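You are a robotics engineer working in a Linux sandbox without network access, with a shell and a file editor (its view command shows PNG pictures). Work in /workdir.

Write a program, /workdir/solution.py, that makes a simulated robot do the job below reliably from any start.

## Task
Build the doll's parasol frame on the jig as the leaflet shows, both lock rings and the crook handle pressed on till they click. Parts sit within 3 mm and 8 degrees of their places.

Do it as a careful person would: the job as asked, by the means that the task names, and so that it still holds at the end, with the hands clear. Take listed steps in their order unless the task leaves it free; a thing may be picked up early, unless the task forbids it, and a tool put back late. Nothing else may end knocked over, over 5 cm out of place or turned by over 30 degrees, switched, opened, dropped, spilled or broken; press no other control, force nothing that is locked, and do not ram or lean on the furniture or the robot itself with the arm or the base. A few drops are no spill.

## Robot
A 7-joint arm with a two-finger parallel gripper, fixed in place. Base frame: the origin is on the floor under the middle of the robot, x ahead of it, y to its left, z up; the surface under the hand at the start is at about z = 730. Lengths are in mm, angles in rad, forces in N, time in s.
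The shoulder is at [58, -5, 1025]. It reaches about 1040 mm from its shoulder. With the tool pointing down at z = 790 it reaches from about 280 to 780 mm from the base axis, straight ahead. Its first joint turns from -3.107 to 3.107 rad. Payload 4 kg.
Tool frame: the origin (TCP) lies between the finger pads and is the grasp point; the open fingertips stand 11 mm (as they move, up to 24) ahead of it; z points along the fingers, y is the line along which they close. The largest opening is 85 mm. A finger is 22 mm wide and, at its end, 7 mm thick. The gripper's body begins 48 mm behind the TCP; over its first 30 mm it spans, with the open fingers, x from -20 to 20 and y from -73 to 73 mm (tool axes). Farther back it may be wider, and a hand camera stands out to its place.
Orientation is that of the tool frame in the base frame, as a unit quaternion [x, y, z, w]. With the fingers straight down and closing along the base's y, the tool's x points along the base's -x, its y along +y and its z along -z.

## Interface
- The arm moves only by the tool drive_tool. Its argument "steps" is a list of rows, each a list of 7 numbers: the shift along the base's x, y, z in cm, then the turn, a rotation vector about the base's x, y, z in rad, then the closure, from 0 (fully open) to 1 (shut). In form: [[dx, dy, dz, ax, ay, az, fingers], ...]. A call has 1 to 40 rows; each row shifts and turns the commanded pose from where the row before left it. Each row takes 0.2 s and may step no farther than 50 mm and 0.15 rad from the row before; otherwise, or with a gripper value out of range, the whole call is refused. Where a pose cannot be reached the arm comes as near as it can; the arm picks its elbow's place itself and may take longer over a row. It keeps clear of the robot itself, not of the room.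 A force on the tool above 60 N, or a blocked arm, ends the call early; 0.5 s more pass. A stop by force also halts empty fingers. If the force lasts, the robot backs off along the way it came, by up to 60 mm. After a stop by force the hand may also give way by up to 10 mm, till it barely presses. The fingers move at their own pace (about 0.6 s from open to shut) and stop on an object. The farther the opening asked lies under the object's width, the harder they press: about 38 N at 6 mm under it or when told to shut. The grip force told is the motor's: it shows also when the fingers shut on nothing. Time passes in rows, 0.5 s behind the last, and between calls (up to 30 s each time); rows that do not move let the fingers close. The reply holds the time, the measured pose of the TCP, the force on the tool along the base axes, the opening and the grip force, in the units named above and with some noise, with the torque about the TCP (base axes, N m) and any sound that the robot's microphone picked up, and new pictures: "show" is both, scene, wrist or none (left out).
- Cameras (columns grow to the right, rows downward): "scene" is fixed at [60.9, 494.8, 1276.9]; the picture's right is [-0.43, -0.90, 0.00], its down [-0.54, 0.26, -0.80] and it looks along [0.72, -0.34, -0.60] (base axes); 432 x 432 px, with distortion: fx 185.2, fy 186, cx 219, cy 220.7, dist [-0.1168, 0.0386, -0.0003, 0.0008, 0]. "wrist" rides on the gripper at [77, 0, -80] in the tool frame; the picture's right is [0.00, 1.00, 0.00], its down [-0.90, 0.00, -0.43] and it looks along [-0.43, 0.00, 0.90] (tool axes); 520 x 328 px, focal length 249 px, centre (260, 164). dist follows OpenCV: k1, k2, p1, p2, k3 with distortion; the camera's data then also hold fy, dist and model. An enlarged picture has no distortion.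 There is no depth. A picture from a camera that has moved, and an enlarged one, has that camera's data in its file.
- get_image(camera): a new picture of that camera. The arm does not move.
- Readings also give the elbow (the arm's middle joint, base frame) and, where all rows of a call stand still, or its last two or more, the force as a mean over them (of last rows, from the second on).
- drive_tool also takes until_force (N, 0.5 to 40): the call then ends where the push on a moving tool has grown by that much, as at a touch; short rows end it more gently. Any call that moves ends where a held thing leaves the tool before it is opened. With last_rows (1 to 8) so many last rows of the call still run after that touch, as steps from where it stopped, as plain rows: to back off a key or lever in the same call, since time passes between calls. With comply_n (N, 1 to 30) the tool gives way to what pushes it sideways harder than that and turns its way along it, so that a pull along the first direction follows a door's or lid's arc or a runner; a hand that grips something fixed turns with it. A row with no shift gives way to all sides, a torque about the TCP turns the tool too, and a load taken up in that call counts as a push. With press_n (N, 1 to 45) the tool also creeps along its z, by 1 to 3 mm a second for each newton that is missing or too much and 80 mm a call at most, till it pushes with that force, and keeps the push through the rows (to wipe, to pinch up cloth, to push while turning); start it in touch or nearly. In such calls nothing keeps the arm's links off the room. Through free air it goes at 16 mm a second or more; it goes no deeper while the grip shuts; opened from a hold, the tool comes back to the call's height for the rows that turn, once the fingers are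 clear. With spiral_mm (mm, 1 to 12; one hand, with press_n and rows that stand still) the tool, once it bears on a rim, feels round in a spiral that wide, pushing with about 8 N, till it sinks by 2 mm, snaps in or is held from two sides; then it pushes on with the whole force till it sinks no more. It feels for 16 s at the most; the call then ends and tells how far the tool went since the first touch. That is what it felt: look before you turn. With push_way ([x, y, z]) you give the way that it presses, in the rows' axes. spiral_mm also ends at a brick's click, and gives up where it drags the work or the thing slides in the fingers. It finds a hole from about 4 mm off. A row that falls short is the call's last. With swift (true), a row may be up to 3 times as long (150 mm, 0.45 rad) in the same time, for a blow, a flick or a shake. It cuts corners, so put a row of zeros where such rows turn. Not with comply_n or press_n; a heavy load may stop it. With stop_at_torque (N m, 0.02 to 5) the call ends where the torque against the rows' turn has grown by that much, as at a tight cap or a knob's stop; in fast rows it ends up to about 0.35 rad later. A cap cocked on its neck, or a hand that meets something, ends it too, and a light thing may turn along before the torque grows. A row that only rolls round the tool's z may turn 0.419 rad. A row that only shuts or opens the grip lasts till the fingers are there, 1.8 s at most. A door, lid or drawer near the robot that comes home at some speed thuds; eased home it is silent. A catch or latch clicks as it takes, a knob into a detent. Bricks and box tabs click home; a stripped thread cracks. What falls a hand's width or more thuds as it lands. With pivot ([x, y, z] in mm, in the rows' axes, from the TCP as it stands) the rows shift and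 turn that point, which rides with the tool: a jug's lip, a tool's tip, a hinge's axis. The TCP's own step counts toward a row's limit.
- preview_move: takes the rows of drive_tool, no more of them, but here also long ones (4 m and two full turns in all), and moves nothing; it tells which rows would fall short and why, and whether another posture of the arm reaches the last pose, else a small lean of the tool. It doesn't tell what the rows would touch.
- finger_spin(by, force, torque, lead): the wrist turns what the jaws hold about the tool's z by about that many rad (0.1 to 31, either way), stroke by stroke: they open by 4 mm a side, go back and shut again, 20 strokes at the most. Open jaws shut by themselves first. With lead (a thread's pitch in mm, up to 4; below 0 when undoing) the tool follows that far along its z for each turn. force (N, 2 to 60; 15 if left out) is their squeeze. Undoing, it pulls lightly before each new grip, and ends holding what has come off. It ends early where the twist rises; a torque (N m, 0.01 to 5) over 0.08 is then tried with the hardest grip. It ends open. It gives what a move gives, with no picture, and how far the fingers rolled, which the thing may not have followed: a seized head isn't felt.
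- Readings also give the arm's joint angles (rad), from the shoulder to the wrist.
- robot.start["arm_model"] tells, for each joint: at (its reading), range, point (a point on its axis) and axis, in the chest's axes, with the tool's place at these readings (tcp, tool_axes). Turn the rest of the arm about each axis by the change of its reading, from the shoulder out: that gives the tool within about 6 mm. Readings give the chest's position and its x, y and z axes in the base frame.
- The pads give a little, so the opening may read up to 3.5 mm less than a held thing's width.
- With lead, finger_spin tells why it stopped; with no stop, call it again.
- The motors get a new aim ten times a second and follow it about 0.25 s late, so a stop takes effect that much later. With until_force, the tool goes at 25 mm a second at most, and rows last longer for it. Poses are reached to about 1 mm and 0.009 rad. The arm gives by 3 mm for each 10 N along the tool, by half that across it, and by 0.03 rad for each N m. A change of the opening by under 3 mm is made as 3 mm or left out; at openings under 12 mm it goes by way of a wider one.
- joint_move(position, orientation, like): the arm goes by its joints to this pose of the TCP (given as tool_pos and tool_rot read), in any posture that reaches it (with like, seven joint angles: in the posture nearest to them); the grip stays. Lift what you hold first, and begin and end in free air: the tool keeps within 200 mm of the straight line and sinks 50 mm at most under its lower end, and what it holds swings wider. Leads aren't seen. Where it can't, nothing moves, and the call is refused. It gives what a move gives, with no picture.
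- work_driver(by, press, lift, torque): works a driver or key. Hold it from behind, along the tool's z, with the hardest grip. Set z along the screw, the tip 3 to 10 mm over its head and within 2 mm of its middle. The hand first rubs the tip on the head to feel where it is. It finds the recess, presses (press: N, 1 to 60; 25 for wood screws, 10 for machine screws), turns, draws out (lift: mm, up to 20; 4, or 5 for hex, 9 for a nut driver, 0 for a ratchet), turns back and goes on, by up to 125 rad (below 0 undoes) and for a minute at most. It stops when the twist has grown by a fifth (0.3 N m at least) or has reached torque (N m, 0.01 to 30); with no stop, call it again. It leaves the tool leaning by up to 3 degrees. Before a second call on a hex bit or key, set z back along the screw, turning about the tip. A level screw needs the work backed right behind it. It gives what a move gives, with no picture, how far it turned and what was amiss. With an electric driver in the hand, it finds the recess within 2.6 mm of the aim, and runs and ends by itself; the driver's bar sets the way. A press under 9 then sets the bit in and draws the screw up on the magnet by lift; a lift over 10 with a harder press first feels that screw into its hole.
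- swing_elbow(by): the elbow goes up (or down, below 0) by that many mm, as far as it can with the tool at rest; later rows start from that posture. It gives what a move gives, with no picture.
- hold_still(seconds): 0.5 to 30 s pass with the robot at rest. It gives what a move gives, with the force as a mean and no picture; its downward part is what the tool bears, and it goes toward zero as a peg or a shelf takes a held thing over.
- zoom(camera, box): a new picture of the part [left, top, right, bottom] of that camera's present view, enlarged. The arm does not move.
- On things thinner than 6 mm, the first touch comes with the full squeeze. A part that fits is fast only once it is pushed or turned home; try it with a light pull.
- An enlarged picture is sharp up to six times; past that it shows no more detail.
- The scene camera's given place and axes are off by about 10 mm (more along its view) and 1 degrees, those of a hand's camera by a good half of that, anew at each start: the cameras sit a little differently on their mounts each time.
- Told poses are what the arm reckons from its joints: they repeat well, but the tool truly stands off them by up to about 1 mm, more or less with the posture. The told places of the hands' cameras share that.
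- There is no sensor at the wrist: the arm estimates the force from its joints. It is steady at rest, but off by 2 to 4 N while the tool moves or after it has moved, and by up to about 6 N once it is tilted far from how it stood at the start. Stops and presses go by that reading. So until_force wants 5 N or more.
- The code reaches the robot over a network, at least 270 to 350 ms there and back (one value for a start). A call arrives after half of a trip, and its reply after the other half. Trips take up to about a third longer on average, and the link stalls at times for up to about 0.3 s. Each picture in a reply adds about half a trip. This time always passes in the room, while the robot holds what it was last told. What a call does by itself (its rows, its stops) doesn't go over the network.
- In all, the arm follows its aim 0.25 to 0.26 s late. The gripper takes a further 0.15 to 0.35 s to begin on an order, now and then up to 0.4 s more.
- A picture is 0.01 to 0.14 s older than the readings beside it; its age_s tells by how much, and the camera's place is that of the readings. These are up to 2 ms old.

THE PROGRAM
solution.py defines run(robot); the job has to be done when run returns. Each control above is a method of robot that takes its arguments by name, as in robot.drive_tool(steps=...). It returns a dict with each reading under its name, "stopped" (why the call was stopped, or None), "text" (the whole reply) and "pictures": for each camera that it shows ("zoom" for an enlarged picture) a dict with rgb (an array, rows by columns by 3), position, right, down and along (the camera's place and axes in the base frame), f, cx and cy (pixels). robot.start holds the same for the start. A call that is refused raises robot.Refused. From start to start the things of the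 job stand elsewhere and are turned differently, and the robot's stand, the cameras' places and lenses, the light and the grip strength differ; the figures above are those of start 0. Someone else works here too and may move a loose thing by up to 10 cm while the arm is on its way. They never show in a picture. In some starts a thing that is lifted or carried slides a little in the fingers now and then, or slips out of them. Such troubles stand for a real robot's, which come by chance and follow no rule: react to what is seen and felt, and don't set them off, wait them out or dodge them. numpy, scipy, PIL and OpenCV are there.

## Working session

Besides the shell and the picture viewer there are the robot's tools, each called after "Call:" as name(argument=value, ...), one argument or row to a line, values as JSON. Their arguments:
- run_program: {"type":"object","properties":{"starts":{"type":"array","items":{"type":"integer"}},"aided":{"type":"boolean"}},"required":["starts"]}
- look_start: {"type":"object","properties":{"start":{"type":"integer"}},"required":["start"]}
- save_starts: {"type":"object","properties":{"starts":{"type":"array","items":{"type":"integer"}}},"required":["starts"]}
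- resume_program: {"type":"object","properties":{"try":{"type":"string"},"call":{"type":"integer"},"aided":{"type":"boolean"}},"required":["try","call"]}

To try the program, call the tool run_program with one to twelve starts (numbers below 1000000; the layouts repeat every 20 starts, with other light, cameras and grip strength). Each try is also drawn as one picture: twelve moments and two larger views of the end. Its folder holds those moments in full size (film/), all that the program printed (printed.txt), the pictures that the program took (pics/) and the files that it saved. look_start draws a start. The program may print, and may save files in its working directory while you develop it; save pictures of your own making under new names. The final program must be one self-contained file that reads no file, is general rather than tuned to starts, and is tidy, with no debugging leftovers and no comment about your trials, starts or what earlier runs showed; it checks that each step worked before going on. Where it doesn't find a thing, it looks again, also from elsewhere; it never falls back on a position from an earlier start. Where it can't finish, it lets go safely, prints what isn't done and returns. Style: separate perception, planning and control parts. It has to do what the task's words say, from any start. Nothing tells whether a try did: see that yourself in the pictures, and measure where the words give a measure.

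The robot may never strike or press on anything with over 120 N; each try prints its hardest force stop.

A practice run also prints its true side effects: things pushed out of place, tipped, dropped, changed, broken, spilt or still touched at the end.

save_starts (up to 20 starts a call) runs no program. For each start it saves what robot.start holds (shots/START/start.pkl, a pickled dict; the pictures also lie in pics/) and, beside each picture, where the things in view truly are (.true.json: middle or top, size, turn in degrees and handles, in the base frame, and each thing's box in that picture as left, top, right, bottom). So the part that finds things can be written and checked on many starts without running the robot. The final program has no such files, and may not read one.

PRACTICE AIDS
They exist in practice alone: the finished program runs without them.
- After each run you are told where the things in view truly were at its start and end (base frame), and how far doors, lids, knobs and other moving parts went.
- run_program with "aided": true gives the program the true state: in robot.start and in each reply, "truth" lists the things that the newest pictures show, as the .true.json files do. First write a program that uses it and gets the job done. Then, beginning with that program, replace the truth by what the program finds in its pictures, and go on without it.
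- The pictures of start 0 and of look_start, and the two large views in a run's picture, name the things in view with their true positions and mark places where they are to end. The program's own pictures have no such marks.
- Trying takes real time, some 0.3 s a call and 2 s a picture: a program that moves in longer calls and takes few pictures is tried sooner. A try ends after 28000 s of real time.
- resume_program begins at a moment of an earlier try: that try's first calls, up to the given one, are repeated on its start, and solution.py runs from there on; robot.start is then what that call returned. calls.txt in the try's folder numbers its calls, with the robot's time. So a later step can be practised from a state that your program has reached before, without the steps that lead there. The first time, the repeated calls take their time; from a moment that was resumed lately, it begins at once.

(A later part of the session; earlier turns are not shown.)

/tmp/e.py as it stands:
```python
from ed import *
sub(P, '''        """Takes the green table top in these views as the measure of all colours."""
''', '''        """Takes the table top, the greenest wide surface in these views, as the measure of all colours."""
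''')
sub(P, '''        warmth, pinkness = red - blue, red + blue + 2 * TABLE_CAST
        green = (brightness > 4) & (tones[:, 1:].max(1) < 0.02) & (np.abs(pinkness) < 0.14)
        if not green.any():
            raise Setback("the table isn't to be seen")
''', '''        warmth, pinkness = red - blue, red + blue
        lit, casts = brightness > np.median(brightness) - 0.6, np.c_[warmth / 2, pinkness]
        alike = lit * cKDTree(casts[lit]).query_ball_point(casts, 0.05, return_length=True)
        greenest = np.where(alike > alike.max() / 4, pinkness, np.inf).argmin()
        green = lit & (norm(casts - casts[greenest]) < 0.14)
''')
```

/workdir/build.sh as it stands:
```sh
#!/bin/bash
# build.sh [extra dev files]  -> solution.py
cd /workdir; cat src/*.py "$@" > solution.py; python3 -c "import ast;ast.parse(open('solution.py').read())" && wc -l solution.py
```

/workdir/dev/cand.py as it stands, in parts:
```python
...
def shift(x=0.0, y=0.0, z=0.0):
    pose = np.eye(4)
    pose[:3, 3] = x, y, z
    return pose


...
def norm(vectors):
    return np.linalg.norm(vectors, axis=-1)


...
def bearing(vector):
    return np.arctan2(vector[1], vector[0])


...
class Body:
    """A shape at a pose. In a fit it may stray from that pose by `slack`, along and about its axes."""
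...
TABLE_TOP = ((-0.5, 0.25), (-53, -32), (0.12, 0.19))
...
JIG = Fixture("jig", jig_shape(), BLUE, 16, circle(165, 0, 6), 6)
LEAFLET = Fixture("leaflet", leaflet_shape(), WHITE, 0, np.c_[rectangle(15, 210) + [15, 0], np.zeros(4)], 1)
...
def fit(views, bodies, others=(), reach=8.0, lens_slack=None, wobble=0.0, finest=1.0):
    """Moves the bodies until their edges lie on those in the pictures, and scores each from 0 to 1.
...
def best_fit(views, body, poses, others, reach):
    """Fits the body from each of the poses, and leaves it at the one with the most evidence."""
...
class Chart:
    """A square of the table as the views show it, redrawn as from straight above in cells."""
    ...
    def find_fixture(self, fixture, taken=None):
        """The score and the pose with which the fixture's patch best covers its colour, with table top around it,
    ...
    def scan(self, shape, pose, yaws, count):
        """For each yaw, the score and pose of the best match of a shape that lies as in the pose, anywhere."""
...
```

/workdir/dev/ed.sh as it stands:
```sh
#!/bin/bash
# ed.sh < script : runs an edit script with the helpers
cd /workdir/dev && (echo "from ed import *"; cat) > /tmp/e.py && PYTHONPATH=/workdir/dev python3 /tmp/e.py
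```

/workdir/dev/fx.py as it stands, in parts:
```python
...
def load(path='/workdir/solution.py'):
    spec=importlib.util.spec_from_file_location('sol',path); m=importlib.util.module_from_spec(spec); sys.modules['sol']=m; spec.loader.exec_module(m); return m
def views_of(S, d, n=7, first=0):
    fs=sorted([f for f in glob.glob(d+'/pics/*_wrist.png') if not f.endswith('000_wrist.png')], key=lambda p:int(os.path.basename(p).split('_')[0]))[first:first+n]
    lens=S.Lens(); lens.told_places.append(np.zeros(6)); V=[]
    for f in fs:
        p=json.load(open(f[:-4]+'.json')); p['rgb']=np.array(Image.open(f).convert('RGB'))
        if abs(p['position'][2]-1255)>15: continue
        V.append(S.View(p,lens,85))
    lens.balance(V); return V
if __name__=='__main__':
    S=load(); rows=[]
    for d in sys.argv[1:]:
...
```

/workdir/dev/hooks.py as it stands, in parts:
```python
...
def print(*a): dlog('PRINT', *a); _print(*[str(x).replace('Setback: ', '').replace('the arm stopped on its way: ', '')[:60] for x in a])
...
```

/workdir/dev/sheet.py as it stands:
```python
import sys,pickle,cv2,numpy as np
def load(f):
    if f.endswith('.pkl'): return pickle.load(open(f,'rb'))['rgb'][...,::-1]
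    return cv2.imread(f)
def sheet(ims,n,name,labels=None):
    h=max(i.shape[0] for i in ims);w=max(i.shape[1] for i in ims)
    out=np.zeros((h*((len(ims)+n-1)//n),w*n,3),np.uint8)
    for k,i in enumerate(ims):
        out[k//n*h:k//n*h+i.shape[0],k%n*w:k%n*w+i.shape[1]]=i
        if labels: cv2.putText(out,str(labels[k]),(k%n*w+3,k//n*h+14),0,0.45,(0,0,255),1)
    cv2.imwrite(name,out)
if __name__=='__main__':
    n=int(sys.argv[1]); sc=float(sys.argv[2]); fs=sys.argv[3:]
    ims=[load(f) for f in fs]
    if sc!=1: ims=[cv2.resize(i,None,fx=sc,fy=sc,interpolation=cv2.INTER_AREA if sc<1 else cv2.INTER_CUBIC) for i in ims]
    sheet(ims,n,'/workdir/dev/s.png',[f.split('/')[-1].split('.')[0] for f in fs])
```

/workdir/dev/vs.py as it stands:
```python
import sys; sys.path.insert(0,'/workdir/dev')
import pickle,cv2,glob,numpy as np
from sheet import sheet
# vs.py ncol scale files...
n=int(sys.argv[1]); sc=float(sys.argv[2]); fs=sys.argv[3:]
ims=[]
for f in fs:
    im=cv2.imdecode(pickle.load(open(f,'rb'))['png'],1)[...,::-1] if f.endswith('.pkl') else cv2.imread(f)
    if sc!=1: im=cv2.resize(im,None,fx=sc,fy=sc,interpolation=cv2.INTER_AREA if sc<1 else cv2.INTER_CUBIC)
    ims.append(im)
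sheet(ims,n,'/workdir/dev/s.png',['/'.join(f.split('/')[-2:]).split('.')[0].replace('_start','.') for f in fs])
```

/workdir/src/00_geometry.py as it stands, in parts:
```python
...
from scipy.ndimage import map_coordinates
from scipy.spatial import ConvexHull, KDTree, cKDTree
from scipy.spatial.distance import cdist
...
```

```bash
cd /workdir && sed -i 's/, KDTree, cKDTree/, KDTree/' src/00_geometry.py && sed -i 's/cKDTree/KDTree/' src/20_fitting.py && ./build.sh; python3 - <<'E'
from PIL import Image, ImageDraw
W,H=150,95
S=Image.new('RGB',(W*10,H*8))
for i,n in enumerate(range(460,540)):
    a=Image.open(f'shots/{n}/pics/000_wrist.png').convert('RGB').resize((W,H),Image.LANCZOS); x,y=i%10*W,i//10*H
    S.paste(a,(x,y)); ImageDraw.Draw(S).text((x+64,y+82),str(n),fill=(255,255,0))
S.save('dev/s.png')
E
W=140 dev/ev.sh 074_start411 | grep -n -v 'lower ended\|release\|^[0-9]*:= ' | awk -F: '{$1=""; print}' | sed -n '12,52p'
```

```text
2910 solution.py
 100 fit19 locate notch FOUND mid [395.1 186.94 753.76] up [0 0 1] | 1.04/0.76/0* 1.04/0.75/0 1.04/0.75/0 1.04/0.75/0 1.03/0.75/0 1.03/0.75/0
 103 fit20 polish notch FOUND mid [395.13 187.03 754.08] up [0 0 1] moved 0 | 1.03/0.73 rival 0.63/43 0.56/7
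 105 take notch at [395 187 754] up [0 0 1] w 21.0 at [7 0 42] z [-0.62 0 -0.79] cost 1.8 waycost 0.2
 131 take rib at [174 686 760] up [0 0 1] w 5.0 at [52 0 17] z [-0.07 0 -1 ] cost 0.0 waycost 0.7
 172 take rib at [154 714 760] up [0 0 1] w 5.0 at [50 0 17] z [0 0 -1] cost 0.0 waycost 0.9
 197 take rib at [133 741 760] up [0 0 1] w 5.0 at [95 0 19] z [0.21 0 -0.98] cost 1.2 waycost 1.5
 222 take rib at [113 768 760] up [0 0 1] w 5.0 at [90 0 19] z [0.37 0 -0.93] cost 1.2 waycost 1.6
 247 take rib at [92 795 760] up [0 0 1] w 5.0 at [35 0 19] z [0.53 0 -0.85] cost 0.0 waycost 0.9
 260  #161 393.1s drive_tool6 up38 pos [63.5 771.6 813.2] F [0.3 -0.1 -1.1] w 0.0 stopped in row 6  the held thing left the tool 
 262 PRINT the arm stopped on its way  stopped in row 6  the held thing left the tool; the commanded pose is now the measured one
 264 forget rib [24 0 32]
 287 fit48 locate rib none mid [72.36 807.52 738.1 ] up [-0.01 -0.74 0.68] | 0.82/0.64/0 0.76/0.58/4 0.57/0.39/10 0.17/0.00/19 0.17/0.00/23 0
 294 fit49 locate rib none mid [144.13 806.41 782.38] up [-0.69 -0.47 -0.55] | 0.46/0.28/0 0.44/0.26/6 0.43/0.25/14 0.42/0.25/22 0.42/0.23/25
 295 overview 
 311 fit50 locate rib none mid [81.58 806.69 738.99] up [0.01 0.8 0.6 ] | 0.92/0.74/0 0.91/0.73/153 0.87/0.68/153 0.84/0.66/153 0.17/0.00/155
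 318 fit51 locate rib FOUND mid [85.35 789.58 756.56] up [-0.25 0.02 0.97] | 0.73/0.47/0* 0.72/0.46/153 0.69/0.46/157 0.69/0.46/2 0.67/0.45/2
 322 fit52 polish rib none mid [86.26 793.34 744.26] up [0.19 0.2 -0.96] moved 159 | 0.58/0.36 rival 0.58/5 0.56/28
 324 take rib at [72 822 760] up [0 0 1] w 5.0 at [31 0 18] z [0.67 0 -0.74] cost 0.0 waycost 1.2
 336 set_down 
 357 take rib at [174 686 760] up [0 0 1] w 5.0 at [52 0 17] z [-0.07 0 -1 ] cost 0.0 waycost 0.8
 383 PRINT no rib is to be seen
 409 fit65 locate rib none mid [79.02 819.12 738.59] up [0.03 -1 0.08] | 0.56/0.39/0 0.53/0.36/154 0.39/0.25/156 0.36/0.23/13 0.17/0.00/154 0
 415 fit66 locate rib FOUND mid [81.07 802.46 746.66] up [0.05 -0.03 1 ] | 0.89/0.67/17 0.81/0.62/17 0.70/0.58/0* 0.62/0.47/153 0.52/0.33/155
 419 fit67 polish rib none mid [95.82 809.71 742.42] up [0.05 0.04 -1 ] moved 26 | 0.62/0.50 rival 0.61/21 0.61/31
 420 overview 
 434 fit68 locate rib none mid [64.18 667.09 781.42] up [-0.55 0.26 0.79] | 0.28/0.14/0 0.27/0.13/17 0.27/0.14/24 0.26/0.13/6 0.26/0.12/21 0.
 440 fit69 locate rib none mid [70.97 661.9 761.47] up [-0.38 -0.32 -0.86] | 0.28/0.12/0 0.28/0.13/7 0.26/0.10/24 0.25/0.10/15 0.24/0.09/21 0
 446 fit70 locate rib FOUND mid [78.28 805.13 741.97] up [0 -0.87 0.49] | 1.01/0.82/0* 0.95/0.80/24 0.95/0.76/154 0.73/0.64/23 0.71/0.61/158 
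 450 fit71 polish rib none mid [76.02 800.56 738.95] up [0.03 -0.14 -0.99] moved 157 | 0.71/0.55 rival 0.70/6 0.68/4
 453 PRINT no rib is to be seen
 477 fit79 locate rib FOUND mid [64.06 771.86 752.9 ] up [-0.01 -0.03 -1 ] | 0.61/0.48/0* 0.60/0.40/12 0.54/0.37/8 0.51/0.33/11 0.49/0.33/15 
 481 fit80 polish rib FOUND mid [86.71 788.88 752.48] up [0 -0.02 -1 ] moved 181 | 0.73/0.55 rival 0.71/6 0.71/25
 487  #304 815.8s drive_tool3 up0 {'press_n'  5.0, 'push_way'  [0, 0, -1], 'until_force'  16.0} pos [82.1 788.2 791 ] F [-0.2 0.5 3.8] w 0.0 
 489 forget rib [87 789 752]
 496 fit81 locate rib FOUND mid [68.88 805.67 739.66] up [0.01 0.77 -0.64] | 0.97/0.80/0* 0.92/0.75/21 0.79/0.63/154 0.70/0.54/156 0.68/0.53/
 500 fit82 polish rib FOUND mid [94.91 812.88 739.39] up [0.01 0.13 -0.99] moved 29 | 0.77/0.54 rival 0.77/8 0.77/17
 505  #317 861.2s drive_tool3 up0 {'press_n'  5.0, 'push_way'  [0, 0, -1], 'until_force'  16.0} pos [97.2 815.6 767.5] F [-0.3 -0.4 3.2] w 0.
 507 forget rib [94 812 739]
 514 fit83 locate rib FOUND mid [91.15 794.33 758.46] up [0.03 0.01 1 ] | 0.75/0.63/0* 0.73/0.63/154 0.57/0.31/22 0.54/0.42/36 0.51/0.44/155 
 518 fit84 polish rib FOUND mid [92.42 792.19 760.81] up [0 0.02 1 ] moved 7 | 0.86/0.67 rival 0.76/24 0.76/24
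 519 take rib at [92 792 761] up [0 0.02 1 ] w 5.0 at [31 0 18] z [0.67 0 -0.74] cost 0.0 waycost 0.9
```

View /workdir/dev/s.png

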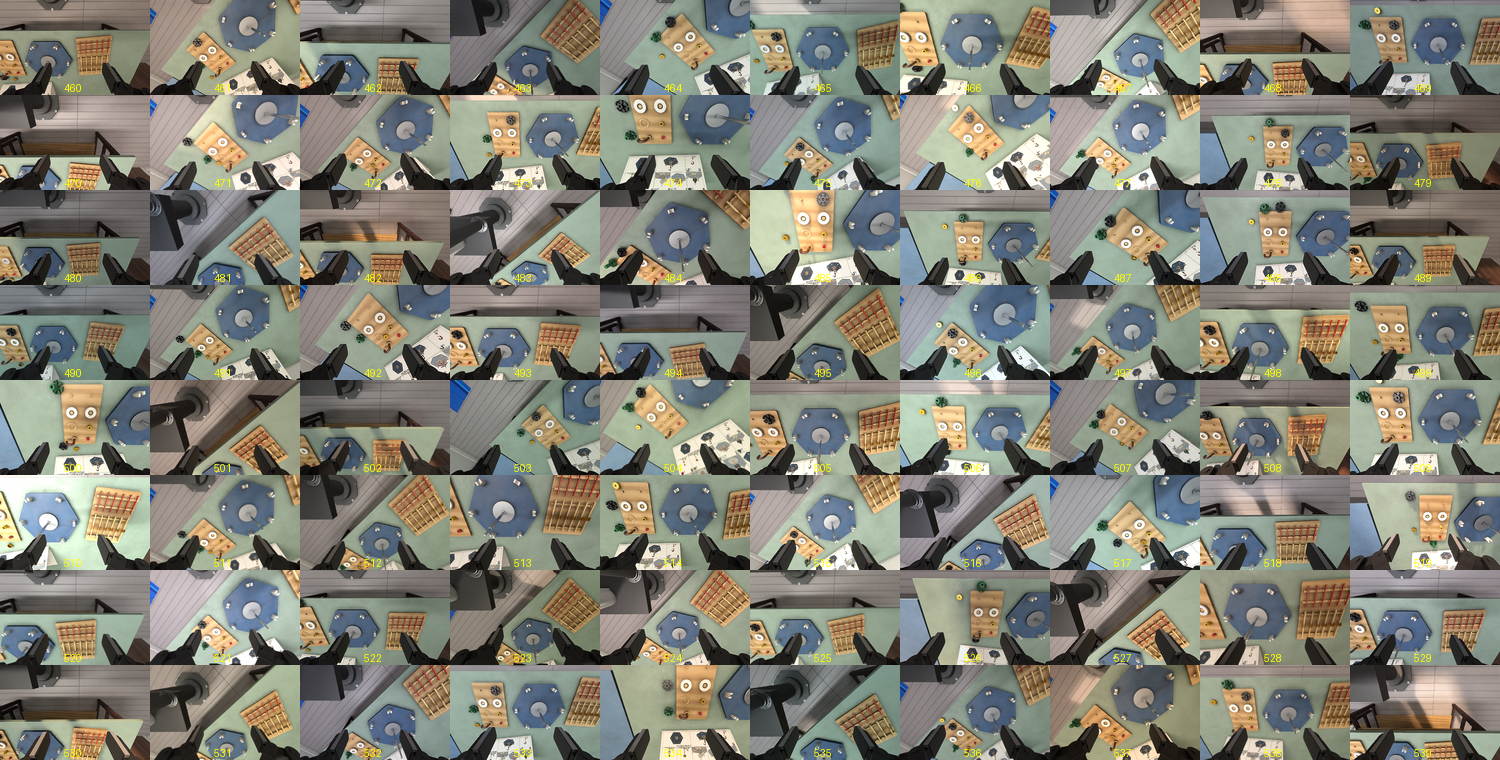

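```bash
cd /workdir && ./build.sh dev/hooks.py; python3 dev/vs.py 4 0.8 $(ls runs/074_start411/f048*.jpg runs/074_start411/f070*.jpg runs/074_start411/f083*.jpg runs/074_start411/f051*.jpg)
```

```text
3037 solution.py
```

Call:
run_program(
  starts=[443,510,508,519,539,485,537],
  aided=true,
)

```text
start 443: the program ran to its end; ended at 919 s after 384 calls; force stops 0; side effects: none; picture: runs/079_start443/film.png
truly, at the start (base frame, mm): short black notch middle [477.0, 194.0, 754.0], turned 41.0 degrees; yellow stop sleeve middle [569.0, 325.0, 753.0], turned -45.0 degrees; tall green runner middle [588.0, 104.0, 752.0], turned 78.0 degrees; gold tip cup middle [660.0, 180.0, 736.0], turned -20.0 degrees; red collar middle [619.0, 374.0, 751.0], turned -45.0 degrees; white lock ring middle [520.0, 275.0, 752.0], turned -45.0 degrees; white lock ring middle [579.0, 216.0, 752.0], turned -45.0 degrees; crook handle middle [684.0, 309.0, 774.0], turned -45.0 degrees; hub board middle [574.0, 270.0, 743.0], turned -45.0 degrees
truly, at the end (base frame, mm): short black notch middle [376.0, 475.0, 776.0], turned 75.0 degrees; tall green runner middle [376.0, 476.0, 832.0], turned 135.0 degrees; gold tip cup middle [376.0, 475.0, 896.0], turned 13.0 degrees; red collar middle [376.0, 476.0, 908.0], turned 0.0 degrees; long bamboo rib middle [354.0, 390.0, 778.0], turned -105.0 degrees; red stretcher middle [363.0, 427.0, 801.0], turned -104.0 degrees; long bamboo rib middle [290.0, 452.0, 778.0], turned -165.0 degrees; red stretcher middle [327.0, 463.0, 801.0], turned -165.0 degrees; long bamboo rib middle [314.0, 538.0, 778.0], turned 135.0 degrees; red stretcher middle [341.0, 512.0, 801.0], turned 135.0 degrees; long bamboo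 rib middle [399.0, 560.0, 778.0], turned 75.0 degrees; red stretcher middle [389.0, 524.0, 801.0], turned 75.0 degrees; long bamboo rib middle [462.0, 498.0, 778.0], turned 15.0 degrees; red stretcher middle [425.0, 488.0, 801.0], turned 15.0 degrees; long bamboo rib middle [439.0, 413.0, 778.0], turned -45.0 degrees; white lock ring middle [376.0, 475.0, 783.0], turned 0.0 degrees
The frame is built.

start 510: the program ran to its end; ended at 114 s after 65 calls; force stops 0; side effects: none; picture: runs/079_start510/film.png
truly, at the start (base frame, mm): short black notch middle [442.0, -73.0, 754.0], turned -90.0 degrees; yellow stop sleeve middle [582.0, -73.0, 753.0], turned -90.0 degrees; tall green runner middle [533.0, -241.0, 752.0], turned -85.0 degrees; gold tip cup middle [730.0, -117.0, 736.0], turned 156.0 degrees; red collar middle [652.0, -73.0, 751.0], turned -90.0 degrees; long bamboo rib middle [601.0, 573.0, 760.0], turned -7.0 degrees; red stretcher middle [464.0, 589.0, 755.0], turned -7.0 degrees; long bamboo rib middle [598.0, 539.0, 760.0], turned -7.0 degrees; red stretcher middle [460.0, 555.0, 755.0], turned -7.0 degrees; long bamboo rib middle [594.0, 506.0, 760.0], turned -7.0 degrees; red stretcher middle [456.0, 521.0, 755.0], turned -7.0 degrees; long bamboo rib middle [590.0, 472.0, 760.0], turned -7.0 degrees; red stretcher middle [452.0, 488.0, 755.0], turned -7.0 degrees; long bamboo rib middle [586.0, 438.0, 760.0], turned -7.0 degrees; red stretcher middle [448.0, 454.0, 755.0], turned -7.0 degrees; long bamboo rib middle [582.0, 404.0, 760.0], turned -7.0 degrees
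truly, at the end (base frame, mm): short black notch middle [442.0, -73.0, 754.0], turned -90.0 degrees; yellow stop sleeve middle [582.0, -73.0, 753.0], turned -90.0 degrees; tall green runner middle [533.0, -241.0, 752.0], turned -85.0 degrees; gold tip cup middle [730.0, -117.0, 736.0], turned 156.0 degrees; long bamboo rib middle [601.0, 573.0, 760.0], turned -7.0 degrees; red stretcher middle [464.0, 589.0, 755.0], turned -7.0 degrees; long bamboo rib middle [598.0, 539.0, 760.0], turned -7.0 degrees; red stretcher middle [460.0, 555.0, 755.0], turned -7.0 degrees; long bamboo rib middle [594.0, 506.0, 760.0], turned -7.0 degrees; red stretcher middle [456.0, 521.0, 755.0], turned -7.0 degrees; long bamboo rib middle [590.0, 472.0, 760.0], turned -7.0 degrees; red stretcher middle [452.0, 488.0, 755.0], turned -7.0 degrees; long bamboo rib middle [586.0, 438.0, 760.0], turned -7.0 degrees; red stretcher middle [448.0, 454.0, 755.0], turned -7.0 degrees; long bamboo rib middle [582.0, 404.0, 760.0], turned -7.0 degrees; red stretcher middle [444.0, 420.0, 755.0], turned -7.0 degrees
Stopped: the jig, the board or the rack is nowhere to be see
Not done: notch, rib, rib, rib, rib, rib, rib, lock ring, sl

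start 508: the program ran to its end; ended at 896 s after 388 calls; force stops 0; side effects: none; picture: runs/079_start508/film.png
truly, at the start (base frame, mm): short black notch middle [391.0, -94.0, 749.0], turned 14.0 degrees; yellow stop sleeve middle [589.0, -75.0, 753.0], turned -89.0 degrees; tall green runner middle [395.0, -172.0, 759.0], turned -174.0 degrees; gold tip cup middle [467.0, -249.0, 736.0], turned -139.0 degrees; red collar middle [659.0, -74.0, 751.0], turned -89.0 degrees; long bamboo rib middle [585.0, 566.0, 760.0], turned 4.0 degrees; red stretcher middle [447.0, 558.0, 755.0], turned 4.0 degrees; long bamboo rib middle [587.0, 533.0, 760.0], turned 4.0 degrees; red stretcher middle [449.0, 524.0, 755.0], turned 4.0 degrees; long bamboo rib middle [589.0, 499.0, 760.0], turned 4.0 degrees; red stretcher middle [451.0, 490.0, 755.0], turned 4.0 degrees; long bamboo rib middle [592.0, 465.0, 760.0], turned 4.0 degrees; red stretcher middle [453.0, 456.0, 755.0], turned 4.0 degrees; long bamboo rib middle [594.0, 431.0, 760.0], turned 4.0 degrees; red stretcher middle [455.0, 422.0, 755.0], turned 4.0 degrees; long bamboo rib middle [596.0, 397.0, 760.0], turned 4.0 degrees
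truly, at the end (base frame, mm): short black notch middle [552.0, 170.0, 776.0], turned 30.0 degrees; tall green runner middle [552.0, 170.0, 832.0], turned 91.0 degrees; gold tip cup middle [552.0, 171.0, 896.0], turned -84.0 degrees; red collar middle [551.0, 170.0, 908.0], turned -60.0 degrees; long bamboo rib middle [474.0, 126.0, 778.0], turned -150.0 degrees; red stretcher middle [508.0, 146.0, 801.0], turned -150.0 degrees; long bamboo rib middle [474.0, 216.0, 778.0], turned 150.0 degrees; red stretcher middle [508.0, 196.0, 801.0], turned 150.0 degrees; long bamboo rib middle [551.0, 260.0, 778.0], turned 90.0 degrees; red stretcher middle [551.0, 221.0, 801.0], turned 90.0 degrees; long bamboo rib middle [627.0, 214.0, 778.0], turned 30.0 degrees; red stretcher middle [596.0, 195.0, 801.0], turned 30.0 degrees; long bamboo rib middle [629.0, 126.0, 778.0], turned -30.0 degrees; red stretcher middle [596.0, 145.0, 801.0], turned -30.0 degrees; long bamboo rib middle [551.0, 82.0, 778.0], turned -90.0 degrees; white lock ring middle [552.0, 170.0, 783.0], turned -90.0 degrees
stopped in row 9: the held thing left the tool; the commande
The frame is built.

start 519: the program ran to its end; ended at 936 s after 384 calls; force stops 0; side effects: none; picture: runs/079_start519/film.png
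truly, at the start (base frame, mm): short black notch middle [407.0, -197.0, 742.0], turned 103.0 degrees; yellow stop sleeve middle [582.0, -23.0, 753.0], turned -90.0 degrees; tall green runner middle [718.0, -61.0, 752.0], turned 25.0 degrees; gold tip cup middle [610.0, -190.0, 736.0], turned -172.0 degrees; red collar middle [652.0, -23.0, 751.0], turned -90.0 degrees; long bamboo rib middle [596.0, 610.0, 760.0], turned 5.0 degrees; long bamboo rib middle [599.0, 576.0, 760.0], turned 5.0 degrees; long bamboo rib middle [603.0, 543.0, 760.0], turned 5.0 degrees; long bamboo rib middle [606.0, 509.0, 760.0], turned 5.0 degrees; long bamboo rib middle [609.0, 475.0, 760.0], turned 5.0 degrees; long bamboo rib middle [612.0, 441.0, 760.0], turned 5.0 degrees; white lock ring middle [512.0, -23.0, 752.0], turned -90.0 degrees; white lock ring middle [512.0, -107.0, 752.0], turned -90.0 degrees; crook handle middle [652.0, -115.0, 774.0], turned -90.0 degrees; hub board middle [547.0, -65.0, 743.0], turned -90.0 degrees
truly, at the end (base frame, mm): short black notch middle [552.0, 220.0, 776.0], turned 89.0 degrees; tall green runner middle [552.0, 220.0, 832.0], turned 31.0 degrees; gold tip cup middle [552.0, 221.0, 896.0], turned -138.0 degrees; red collar middle [552.0, 220.0, 908.0], turned -78.0 degrees; long bamboo rib middle [475.0, 176.0, 778.0], turned -150.0 degrees; red stretcher middle [508.0, 195.0, 801.0], turned -149.0 degrees; long bamboo rib middle [475.0, 264.0, 778.0], turned 150.0 degrees; red stretcher middle [508.0, 245.0, 801.0], turned 150.0 degrees; long bamboo rib middle [551.0, 308.0, 778.0], turned 90.0 degrees; red stretcher middle [551.0, 271.0, 801.0], turned 90.0 degrees; long bamboo rib middle [628.0, 265.0, 778.0], turned 30.0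 degrees; red stretcher middle [595.0, 246.0, 801.0], turned 30.0 degrees; long bamboo rib middle [628.0, 176.0, 778.0], turned -30.0 degrees; red stretcher middle [596.0, 195.0, 801.0], turned -30.0 degrees; long bamboo rib middle [552.0, 132.0, 778.0], turned -90.0 degrees; red stretcher middle [552.0, 170.0, 801.0], turned -90.0 degrees
The frame is built.

start 539: the program ran to its end; ended at 894 s after 389 calls; force stops 0; side effects: none; picture: runs/079_start539/film.png
truly, at the start (base frame, mm): short black notch middle [407.0, -197.0, 742.0], turned 103.0 degrees; yellow stop sleeve middle [582.0, -23.0, 753.0], turned -90.0 degrees; tall green runner middle [718.0, -61.0, 752.0], turned 25.0 degrees; gold tip cup middle [610.0, -191.0, 736.0], turned -172.0 degrees; long bamboo rib middle [596.0, 610.0, 760.0], turned 5.0 degrees; long bamboo rib middle [600.0, 576.0, 760.0], turned 5.0 degrees; red stretcher middle [461.0, 563.0, 755.0], turned 5.0 degrees; long bamboo rib middle [603.0, 542.0, 760.0], turned 5.0 degrees; red stretcher middle [465.0, 529.0, 755.0], turned 5.0 degrees; long bamboo rib middle [606.0, 508.0, 760.0], turned 5.0 degrees; red stretcher middle [468.0, 495.0, 755.0], turned 5.0 degrees; long bamboo rib middle [609.0, 475.0, 760.0], turned 5.0 degrees; red stretcher middle [471.0, 462.0, 755.0], turned 5.0 degrees; long bamboo rib middle [612.0, 441.0, 760.0], turned 5.0 degrees; red stretcher middle [474.0, 428.0, 755.0], turned 5.0 degrees; white lock ring middle [512.0, -23.0, 752.0], turned -90.0 degrees
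truly, at the end (base frame, mm): short black notch middle [552.0, 220.0, 776.0], turned 149.0 degrees; tall green runner middle [553.0, 220.0, 832.0], turned 30.0 degrees; gold tip cup middle [552.0, 220.0, 896.0], turned -136.0 degrees; red collar middle [553.0, 220.0, 908.0], turned -59.0 degrees; long bamboo rib middle [475.0, 176.0, 778.0], turned -150.0 degrees; red stretcher middle [509.0, 196.0, 801.0], turned -150.0 degrees; long bamboo rib middle [476.0, 265.0, 778.0], turned 150.0 degrees; red stretcher middle [509.0, 246.0, 801.0], turned 150.0 degrees; long bamboo rib middle [552.0, 309.0, 778.0], turned 90.0 degrees; red stretcher middle [553.0, 271.0, 801.0], turned 91.0 degrees; long bamboo rib middle [628.0, 263.0, 778.0], turned 30.0 degrees; red stretcher middle [596.0, 245.0, 801.0], turned 30.0 degrees; long bamboo rib middle [630.0, 176.0, 778.0], turned -30.0 degrees; red stretcher middle [596.0, 195.0, 801.0], turned -30.0 degrees; long bamboo rib middle [552.0, 131.0, 778.0], turned -90.0 degrees; white lock ring middle [552.0, 220.0, 783.0], turned -61.0 degrees
The frame is built.

start 485: the program ran to its end; ended at 854 s after 365 calls; force stops 0; side effects: none; picture: runs/079_start485/film.png
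truly, at the start (base frame, mm): short black notch middle [457.0, -82.0, 754.0], turned -89.0 degrees; yellow stop sleeve middle [597.0, -80.0, 753.0], turned -89.0 degrees; tall green runner middle [394.0, -216.0, 752.0], turned 57.0 degrees; gold tip cup middle [624.0, -271.0, 736.0], turned 33.0 degrees; red collar middle [667.0, -79.0, 751.0], turned -89.0 degrees; long bamboo rib middle [573.0, 589.0, 760.0], turned 13.0 degrees; red stretcher middle [438.0, 557.0, 755.0], turned 13.0 degrees; long bamboo rib middle [581.0, 556.0, 760.0], turned 13.0 degrees; red stretcher middle [445.0, 524.0, 755.0], turned 13.0 degrees; long bamboo rib middle [588.0, 523.0, 760.0], turned 13.0 degrees; red stretcher middle [453.0, 491.0, 755.0], turned 13.0 degrees; long bamboo rib middle [596.0, 490.0, 760.0], turned 13.0 degrees; red stretcher middle [461.0, 458.0, 755.0], turned 13.0 degrees; long bamboo rib middle [604.0, 456.0, 760.0], turned 13.0 degrees; red stretcher middle [468.0, 425.0, 755.0], turned 13.0 degrees; long bamboo rib middle [611.0, 423.0, 760.0], turned 13.0 degrees
truly, at the end (base frame, mm): short black notch middle [552.0, 170.0, 776.0], turned -90.0 degrees; tall green runner middle [552.0, 170.0, 832.0], turned 90.0 degrees; gold tip cup middle [552.0, 170.0, 896.0], turned 95.0 degrees; red collar middle [552.0, 170.0, 908.0], turned -60.0 degrees; long bamboo rib middle [475.0, 126.0, 778.0], turned -150.0 degrees; red stretcher middle [508.0, 145.0, 801.0], turned -151.0 degrees; long bamboo rib middle [476.0, 215.0, 778.0], turned 150.0 degrees; red stretcher middle [509.0, 195.0, 801.0], turned 150.0 degrees; long bamboo rib middle [552.0, 258.0, 778.0], turned 90.0 degrees; red stretcher middle [552.0, 220.0, 801.0], turned 90.0 degrees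; long bamboo rib middle [629.0, 215.0, 778.0], turned 30.0 degrees; red stretcher middle [596.0, 195.0, 801.0], turned 30.0 degrees; long bamboo rib middle [628.0, 125.0, 778.0], turned -30.0 degrees; red stretcher middle [596.0, 144.0, 801.0], turned -30.0 degrees; long bamboo rib middle [552.0, 80.0, 778.0], turned -90.0 degrees; white lock ring middle [552.0, 170.0, 783.0], turned -90.0 degrees
The frame is built.

start 537: the program ran to its end; ended at 866 s after 364 calls; force stops 0; side effects: none; picture: runs/079_start537/film.png
truly, at the start (base frame, mm): short black notch middle [609.0, 128.0, 742.0], turned -138.0 degrees; yellow stop sleeve middle [534.0, 289.0, 753.0], turned -45.0 degrees; tall green runner middle [494.0, 57.0, 759.0], turned 112.0 degrees; gold tip cup middle [593.0, 271.0, 748.0], turned 122.0 degrees; red collar middle [583.0, 339.0, 751.0], turned -45.0 degrees; long bamboo rib middle [89.0, 760.0, 760.0], turned 35.0 degrees; long bamboo rib middle [108.0, 733.0, 760.0], turned 35.0 degrees; long bamboo rib middle [128.0, 705.0, 760.0], turned 35.0 degrees; long bamboo rib middle [148.0, 677.0, 760.0], turned 35.0 degrees; long bamboo rib middle [167.0, 649.0, 760.0], turned 35.0 degrees; long bamboo rib middle [187.0, 622.0, 760.0], turned 35.0 degrees; white lock ring middle [484.0, 240.0, 752.0], turned -45.0 degrees; white lock ring middle [544.0, 180.0, 752.0], turned -45.0 degrees; crook handle middle [648.0, 274.0, 774.0], turned -45.0 degrees; blue frame jig middle [341.0, 440.0, 830.0], turned -45.0 degrees; hub board middle [539.0, 235.0, 743.0], turned -45.0 degrees
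truly, at the end (base frame, mm): short black notch middle [341.0, 440.0, 776.0], turned -105.0 degrees; tall green runner middle [341.0, 440.0, 832.0], turned 134.0 degrees; gold tip cup middle [341.0, 440.0, 896.0], turned 143.0 degrees; red collar middle [341.0, 440.0, 908.0], turned -1.0 degrees; long bamboo rib middle [318.0, 355.0, 778.0], turned -105.0 degrees; red stretcher middle [328.0, 391.0, 801.0], turned -105.0 degrees; long bamboo rib middle [254.0, 416.0, 778.0], turned -165.0 degrees; red stretcher middle [292.0, 427.0, 801.0], turned -165.0 degrees; long bamboo rib middle [278.0, 502.0, 778.0], turned 135.0 degrees; red stretcher middle [305.0, 475.0, 801.0], turned 135.0 degrees; long bamboo rib middle [363.0, 525.0, 778.0], turned 75.0 degrees; red stretcher middle [354.0, 489.0, 801.0], turned 75.0 degrees; long bamboo rib middle [426.0, 463.0, 778.0], turned 15.0 degrees; red stretcher middle [390.0, 453.0, 801.0], turned 16.0 degrees; long bamboo rib middle [403.0, 377.0, 778.0], turned -45.0 degrees; white lock ring middle [341.0, 440.0, 783.0], turned -30.0 degrees
The frame is built.
```

```bash
cd /workdir && ./build.sh && cp solution.py dev/solution_079.py && rm -rf dev/src_079 && cp -r src dev/src_079 && cp solution.py dev/cand.py; cp dev/s.png dev/s411.png; python3 dev/fx.py 079_start510 074_start411; python3 - <<'E'
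import sys; sys.path.insert(0,'/workdir/dev')
from fx import *
S=load('/workdir/dev/cand.py'); np.set_printoptions(precision=2,suppress=True)
V=views_of(S,'runs/079_start510'); L=V[0].lens
print(len(L.table_tones),np.median(L.table_tones,0), np.percentile(L.table_tones,[5,95],axis=0))
a=Image.open('dev/s.png'); b=Image.fromarray(np.vstack([V[k].rgb for k in (2,3,4)]))
c=Image.new('RGB',(a.width+520,1000)); c.paste(a,(0,0)); c.paste(b,(a.width,0)); c.save('dev/s.png')
E
```

```text
2910 solution.py
079_start510 jig 0.21 [ 545. -115.]
079_start510 board 0.23 [ 540. -110.]
079_start510 rack 0.29 [ 545. -115.]
079_start510 leaflet 0.35 [ 655. -475.]
074_start411 jig 0.82 [305. 475.]
074_start411 board 0.75 [500. 265.]
074_start411 rack 0.84 [ 85. 720.]
074_start411 leaflet 0.74 [620. 520.]
5356 [ 5.35  0.05 -0.03] [[ 4.93 -0.01 -0.05]
 [ 5.55  0.06 -0.  ]]
```

View /workdir/dev/s.png

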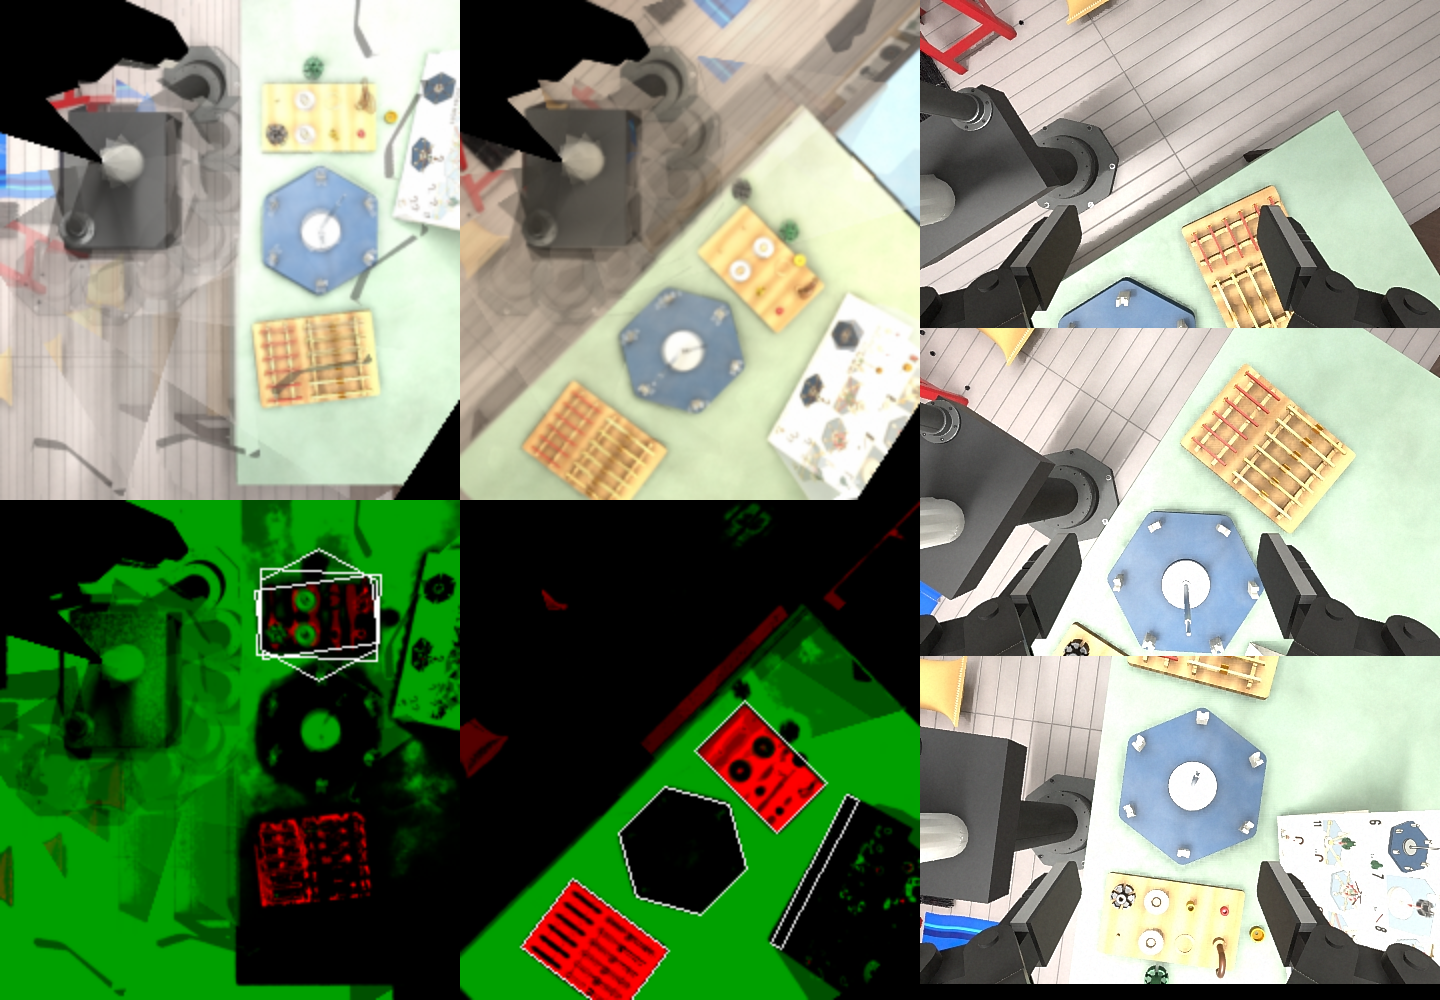

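```bash
cd /workdir; grep -n '\.tint\|\.logs\|likeness(' src/*.py | cut -c1-170; sed -n '1,10p;30,48p' src/20_fitting.py; grep -n -A14 '^def clues_in' src/30_finding.py; grep -n 'scan(' src/*.py
```

```text
src/10_models.py:254:# Colours are ranges of brightness, hue (degrees, from yellow towards red) and chroma; see View.tint.
src/20_fitting.py:33:        tones = np.reshape([cv2.resize(view.logs, (40, 40), interpolation=cv2.INTER_AREA) for view in views], (-1, 3))
src/20_fitting.py:97:        brightness, red, blue = (self.logs - cv2.resize(tones.astype(np.float32), tuple(self.size))).transpose(2, 0, 1)
src/20_fitting.py:101:    def likeness(self, colour):
src/20_fitting.py:105:            (brightness, hue, chroma), (shades, hues, chromas) = self.tint, colour
src/30_finding.py:48:        images = [view.likeness(colour) for view in self.views]
src/30_finding.py:178:    slight = sum(view.likeness(colour) for colour, _, _ in kind.paint[1:]) + 0.15 * oddness
src/30_finding.py:179:    hints = np.minimum(view.likeness(kind.colour) + slight * view.uncovered(known), 1.15)
src/30_finding.py:198:            values += list(view.likeness(colour)[tuple(np.round(pixels[shown]).astype(int).T[::-1])])


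# ======================================================================================
# Perception: pictures and the fitting of shapes to them
# ======================================================================================

NOMINAL_MOUNT = shift(77, 0, -80) @ turn_y(-25.45 * DEG) @ turn_z(np.pi / 2)
TABLE_CAST = 0.11
PIXEL_MIDDLE = 0.5
FINGER_MARGIN = 1.0
    def balance(self, views):
        """Takes the table top, the greenest wide surface in these views, as the measure of all colours."""
        places = np.reshape([view.on_table(pixel_grid(view.size, 40)) for view in views], (-1, 3))
        tones = np.reshape([cv2.resize(view.logs, (40, 40), interpolation=cv2.INTER_AREA) for view in views], (-1, 3))
        brightness, red, blue = tones.T
        warmth, pinkness = red - blue, red + blue
        lit, casts = brightness > np.median(brightness) - 0.6, np.c_[warmth / 2, pinkness]
        alike = lit * KDTree(casts[lit]).query_ball_point(casts, 0.05, return_length=True)
        greenest = np.where(alike > alike.max() / 4, pinkness, np.inf).argmin()
        green = lit & (norm(casts - casts[greenest]) < 0.14)
        green = np.all([np.abs(values - np.median(values[green])) < most
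                        for values, most in ((brightness, 0.6), (warmth, 0.18), (pinkness, 0.08))], 0)
        self.table_places, self.table_tones = places[green], tones[green]

    def tones_at(self, places):
        """The table top's tones round these places; the light's strength and cast differ from place to place."""
        weights = (cdist(places, self.table_places, "sqeuclidean") + 150 ** 2) ** -3
        return weights @ self.table_tones / weights.sum(1, keepdims=True)

173:def clues_in(view, kind, known, within=1):
174-    """How much each pixel hints at a missing part, and the mask of the pixels that can tell: those of known things
175-    with its colour can't. Its brass, or any odd colour, counts only off all known things. Thin seams don't count,
176-    nor do patches that are too broad for a rod."""
177-    oddness = np.maximum(1 - sum(map(view.likeness, (TABLE_TOP, WOOD, BLUE))), 0)
178-    slight = sum(view.likeness(colour) for colour, _, _ in kind.paint[1:]) + 0.15 * oddness
179-    hints = np.minimum(view.likeness(kind.colour) + slight * view.uncovered(known), 1.15)
180-    if isinstance(kind, Rod):
181-        window = 2 * round(18 * view.focal / (view.eye[2] - TABLE_Z)) + 1
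182-        hints = np.maximum(hints - cv2.medianBlur(np.uint8(200 * hints), window) / np.float32(200), 0)
183-    alike = [body for body in known
184-             if not isinstance(body, Part) or any(colour == kind.colour for colour, _, _ in body.kind.paint)]
185-    return cv2.morphologyEx(hints, cv2.MORPH_OPEN, np.ones((2, 2))), view.uncovered(alike) * within
186-
187-
src/30_finding.py:140:    def scan(self, shape, pose, yaws, count):
src/30_finding.py:249:            matches += chart.scan(kind.shape, raised(lie, TABLE_Z + level * LEVEL_STEP), yaws, 70)
```

```bash
cd /workdir && dev/ed.sh <<'E'
sub(P, '''        lit, casts = brightness > np.median(brightness) - 0.6, np.c_[warmth / 2, pinkness]
        alike = lit * KDTree(casts[lit]).query_ball_point(casts, 0.05, return_length=True)
        greenest = np.where(alike > alike.max() / 4, pinkness, np.inf).argmin()
        green = lit & (norm(casts - casts[greenest]) < 0.14)
        green = np.all([np.abs(values - np.median(values[green])) < most
                        for values, most in ((brightness, 0.6), (warmth, 0.18), (pinkness, 0.08))], 0)
''', '''        peaks = np.ravel([cv2.resize(view.rgb, (40, 40), interpolation=cv2.INTER_AREA).max(2) for view in views])
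        lit, casts = (brightness > np.median(brightness) - 0.6) & (peaks < BURNT), np.c_[warmth / 2, pinkness]
        alike = lit * KDTree(casts[lit]).query_ball_point(casts, 0.05, return_length=True)
        greenest = np.where(alike > alike.max() / 8, pinkness, np.inf).argmin()
        green = lit & (norm(casts - casts[greenest]) < 0.14)
        green = lit & np.all([np.abs(values - np.median(values[green])) < most
                              for values, most in ((brightness, 0.6), (warmth, 0.18), (pinkness, 0.08))], 0)
''')
sub(P, '''TABLE_CAST = 0.11
''', '''TABLE_CAST = 0.11
BURNT = 248
''')
sub(P, '''        Where the red is burnt out, warm colours look yellower and paler."""''', '''        Where the red is burnt out, warm colours look yellower and paler; in a glare, the table top looks white."""''')
sub(P, '''            burnt = self.rgb[..., 0] > 248
''', '''            burnt = self.rgb[..., 0] > BURNT
''')
sub(P, '''            self._likeness[colour] = np.exp(-0.5 * sum(np.maximum(off, 0) ** 2 for off in offs)).astype(np.float32)
''', '''            self._likeness[colour] = np.exp(-0.5 * sum(np.maximum(off, 0) ** 2 for off in offs)).astype(np.float32)
            if colour == TABLE_TOP:
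                self._likeness[colour][(self.rgb[..., 1] > BURNT) & (brightness < 0.2) & (chroma < chromas[1])] = 1
''')
E
cat src/*.py > dev/cand.py; python3 dev/fx.py 079_start510 >/dev/null; sed -i "s#S=load(); rows#S=load('/workdir/dev/cand.py'); rows#" dev/fx.py; python3 dev/fx.py 079_start510 074_start411 079_start485; python3 - <<'E'
import sys,time; sys.path.insert(0,'/workdir/dev')
from fx import *
S=load('/workdir/dev/cand.py'); np.set_printoptions(precision=0,suppress=True)
for d in ('079_start510','074_start411','025_start6','067_start283'):
    V=views_of(S,'runs/'+d); C=S.Chart(V,*S.WORKSPACE)
    jig=S.Body(S.JIG.shape,C.find_fixture(S.JIG)[1],(6,6,0,0,0,0.04)); S.fit(V,[jig],reach=7,lens_slack=[6,6,10,0.012,0.012,0.012],wobble=0.4)
    t=time.process_time(); M=sorted(C.scan(S.LEAFLET.shape,S.shift(z=S.TABLE_Z),np.arange(0,360,2.5)*S.DEG,80),key=lambda m:-m[0])
    L=S.Body(S.LEAFLET.shape,M[0][1],(12,20,0,0,0,0.04)); G=S.best_fit(V,L,[m[1] for m in M[:6]],[],10)
    print(d,'cpu %.1f'%(time.process_time()-t),*['| %.3f %.1f %s %.0f'%(m[0],g.evidence,g.pose[:2,3],np.degrees(S.bearing(g.pose[:3,0]))) for m,g in zip(M,G)])
E
```

```text
079_start510 jig 0.77 [550. 175.]
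079_start510 board 0.55 [540. 515.]
079_start510 rack 0.81 [540. 495.]
079_start510 leaflet 0.56 [940. 175.]
074_start411 jig 0.81 [305. 475.]
074_start411 board 0.75 [500. 265.]
074_start411 rack 0.84 [ 85. 720.]
074_start411 leaflet 0.55 [620. 525.]
079_start485 jig 0.82 [555. 175.]
079_start485 board 0.75 [ 570. -115.]
079_start485 rack 0.79 [545. 505.]
079_start485 leaflet 0.69 [795. -65.]
079_start510 cpu 42.4 | 0.134 3.2 [157.  83.] -179 | 0.131 0.2 [164.  87.] -2 | 0.106 1.8 [158.  80.] 2 | 0.103 3.2 [157.  83.] -179 | 0.101 0.3 [163.  91.] -2 | 0.094 3.2 [157.  83.] -180
074_start411 cpu 43.1 | 0.133 3.2 [289. 202.] 45 | 0.127 1.2 [466.  19.] -137 | 0.105 -0.2 [162. -25.] -0 | 0.105 1.9 [157.  25.] 180 | 0.100 1.1 [464.  21.] -137 | 0.098 3.0 [301. 189.] 45
025_start6 cpu 42.4 | 0.121 -0.1 [168. 101.] -1 | 0.121 2.4 [159.  81.] 179 | 0.109 0.6 [166.  98.] -3 | 0.106 2.4 [159.  81.] 179 | 0.097 -0.3 [166.  79.] 2 | 0.085 -0.4 [156. 157.] -179
067_start283 cpu 41.5 | 0.114 2.7 [158.  27.] 180 | 0.110 -0.8 [165.  -6.] -1 | 0.107 2.3 [195. 367.] 45 | 0.100 2.1 [308. 255.] -135 | 0.087 -0.9 [167.  81.] -1 | 0.085 1.4 [518. 332.] 136
```

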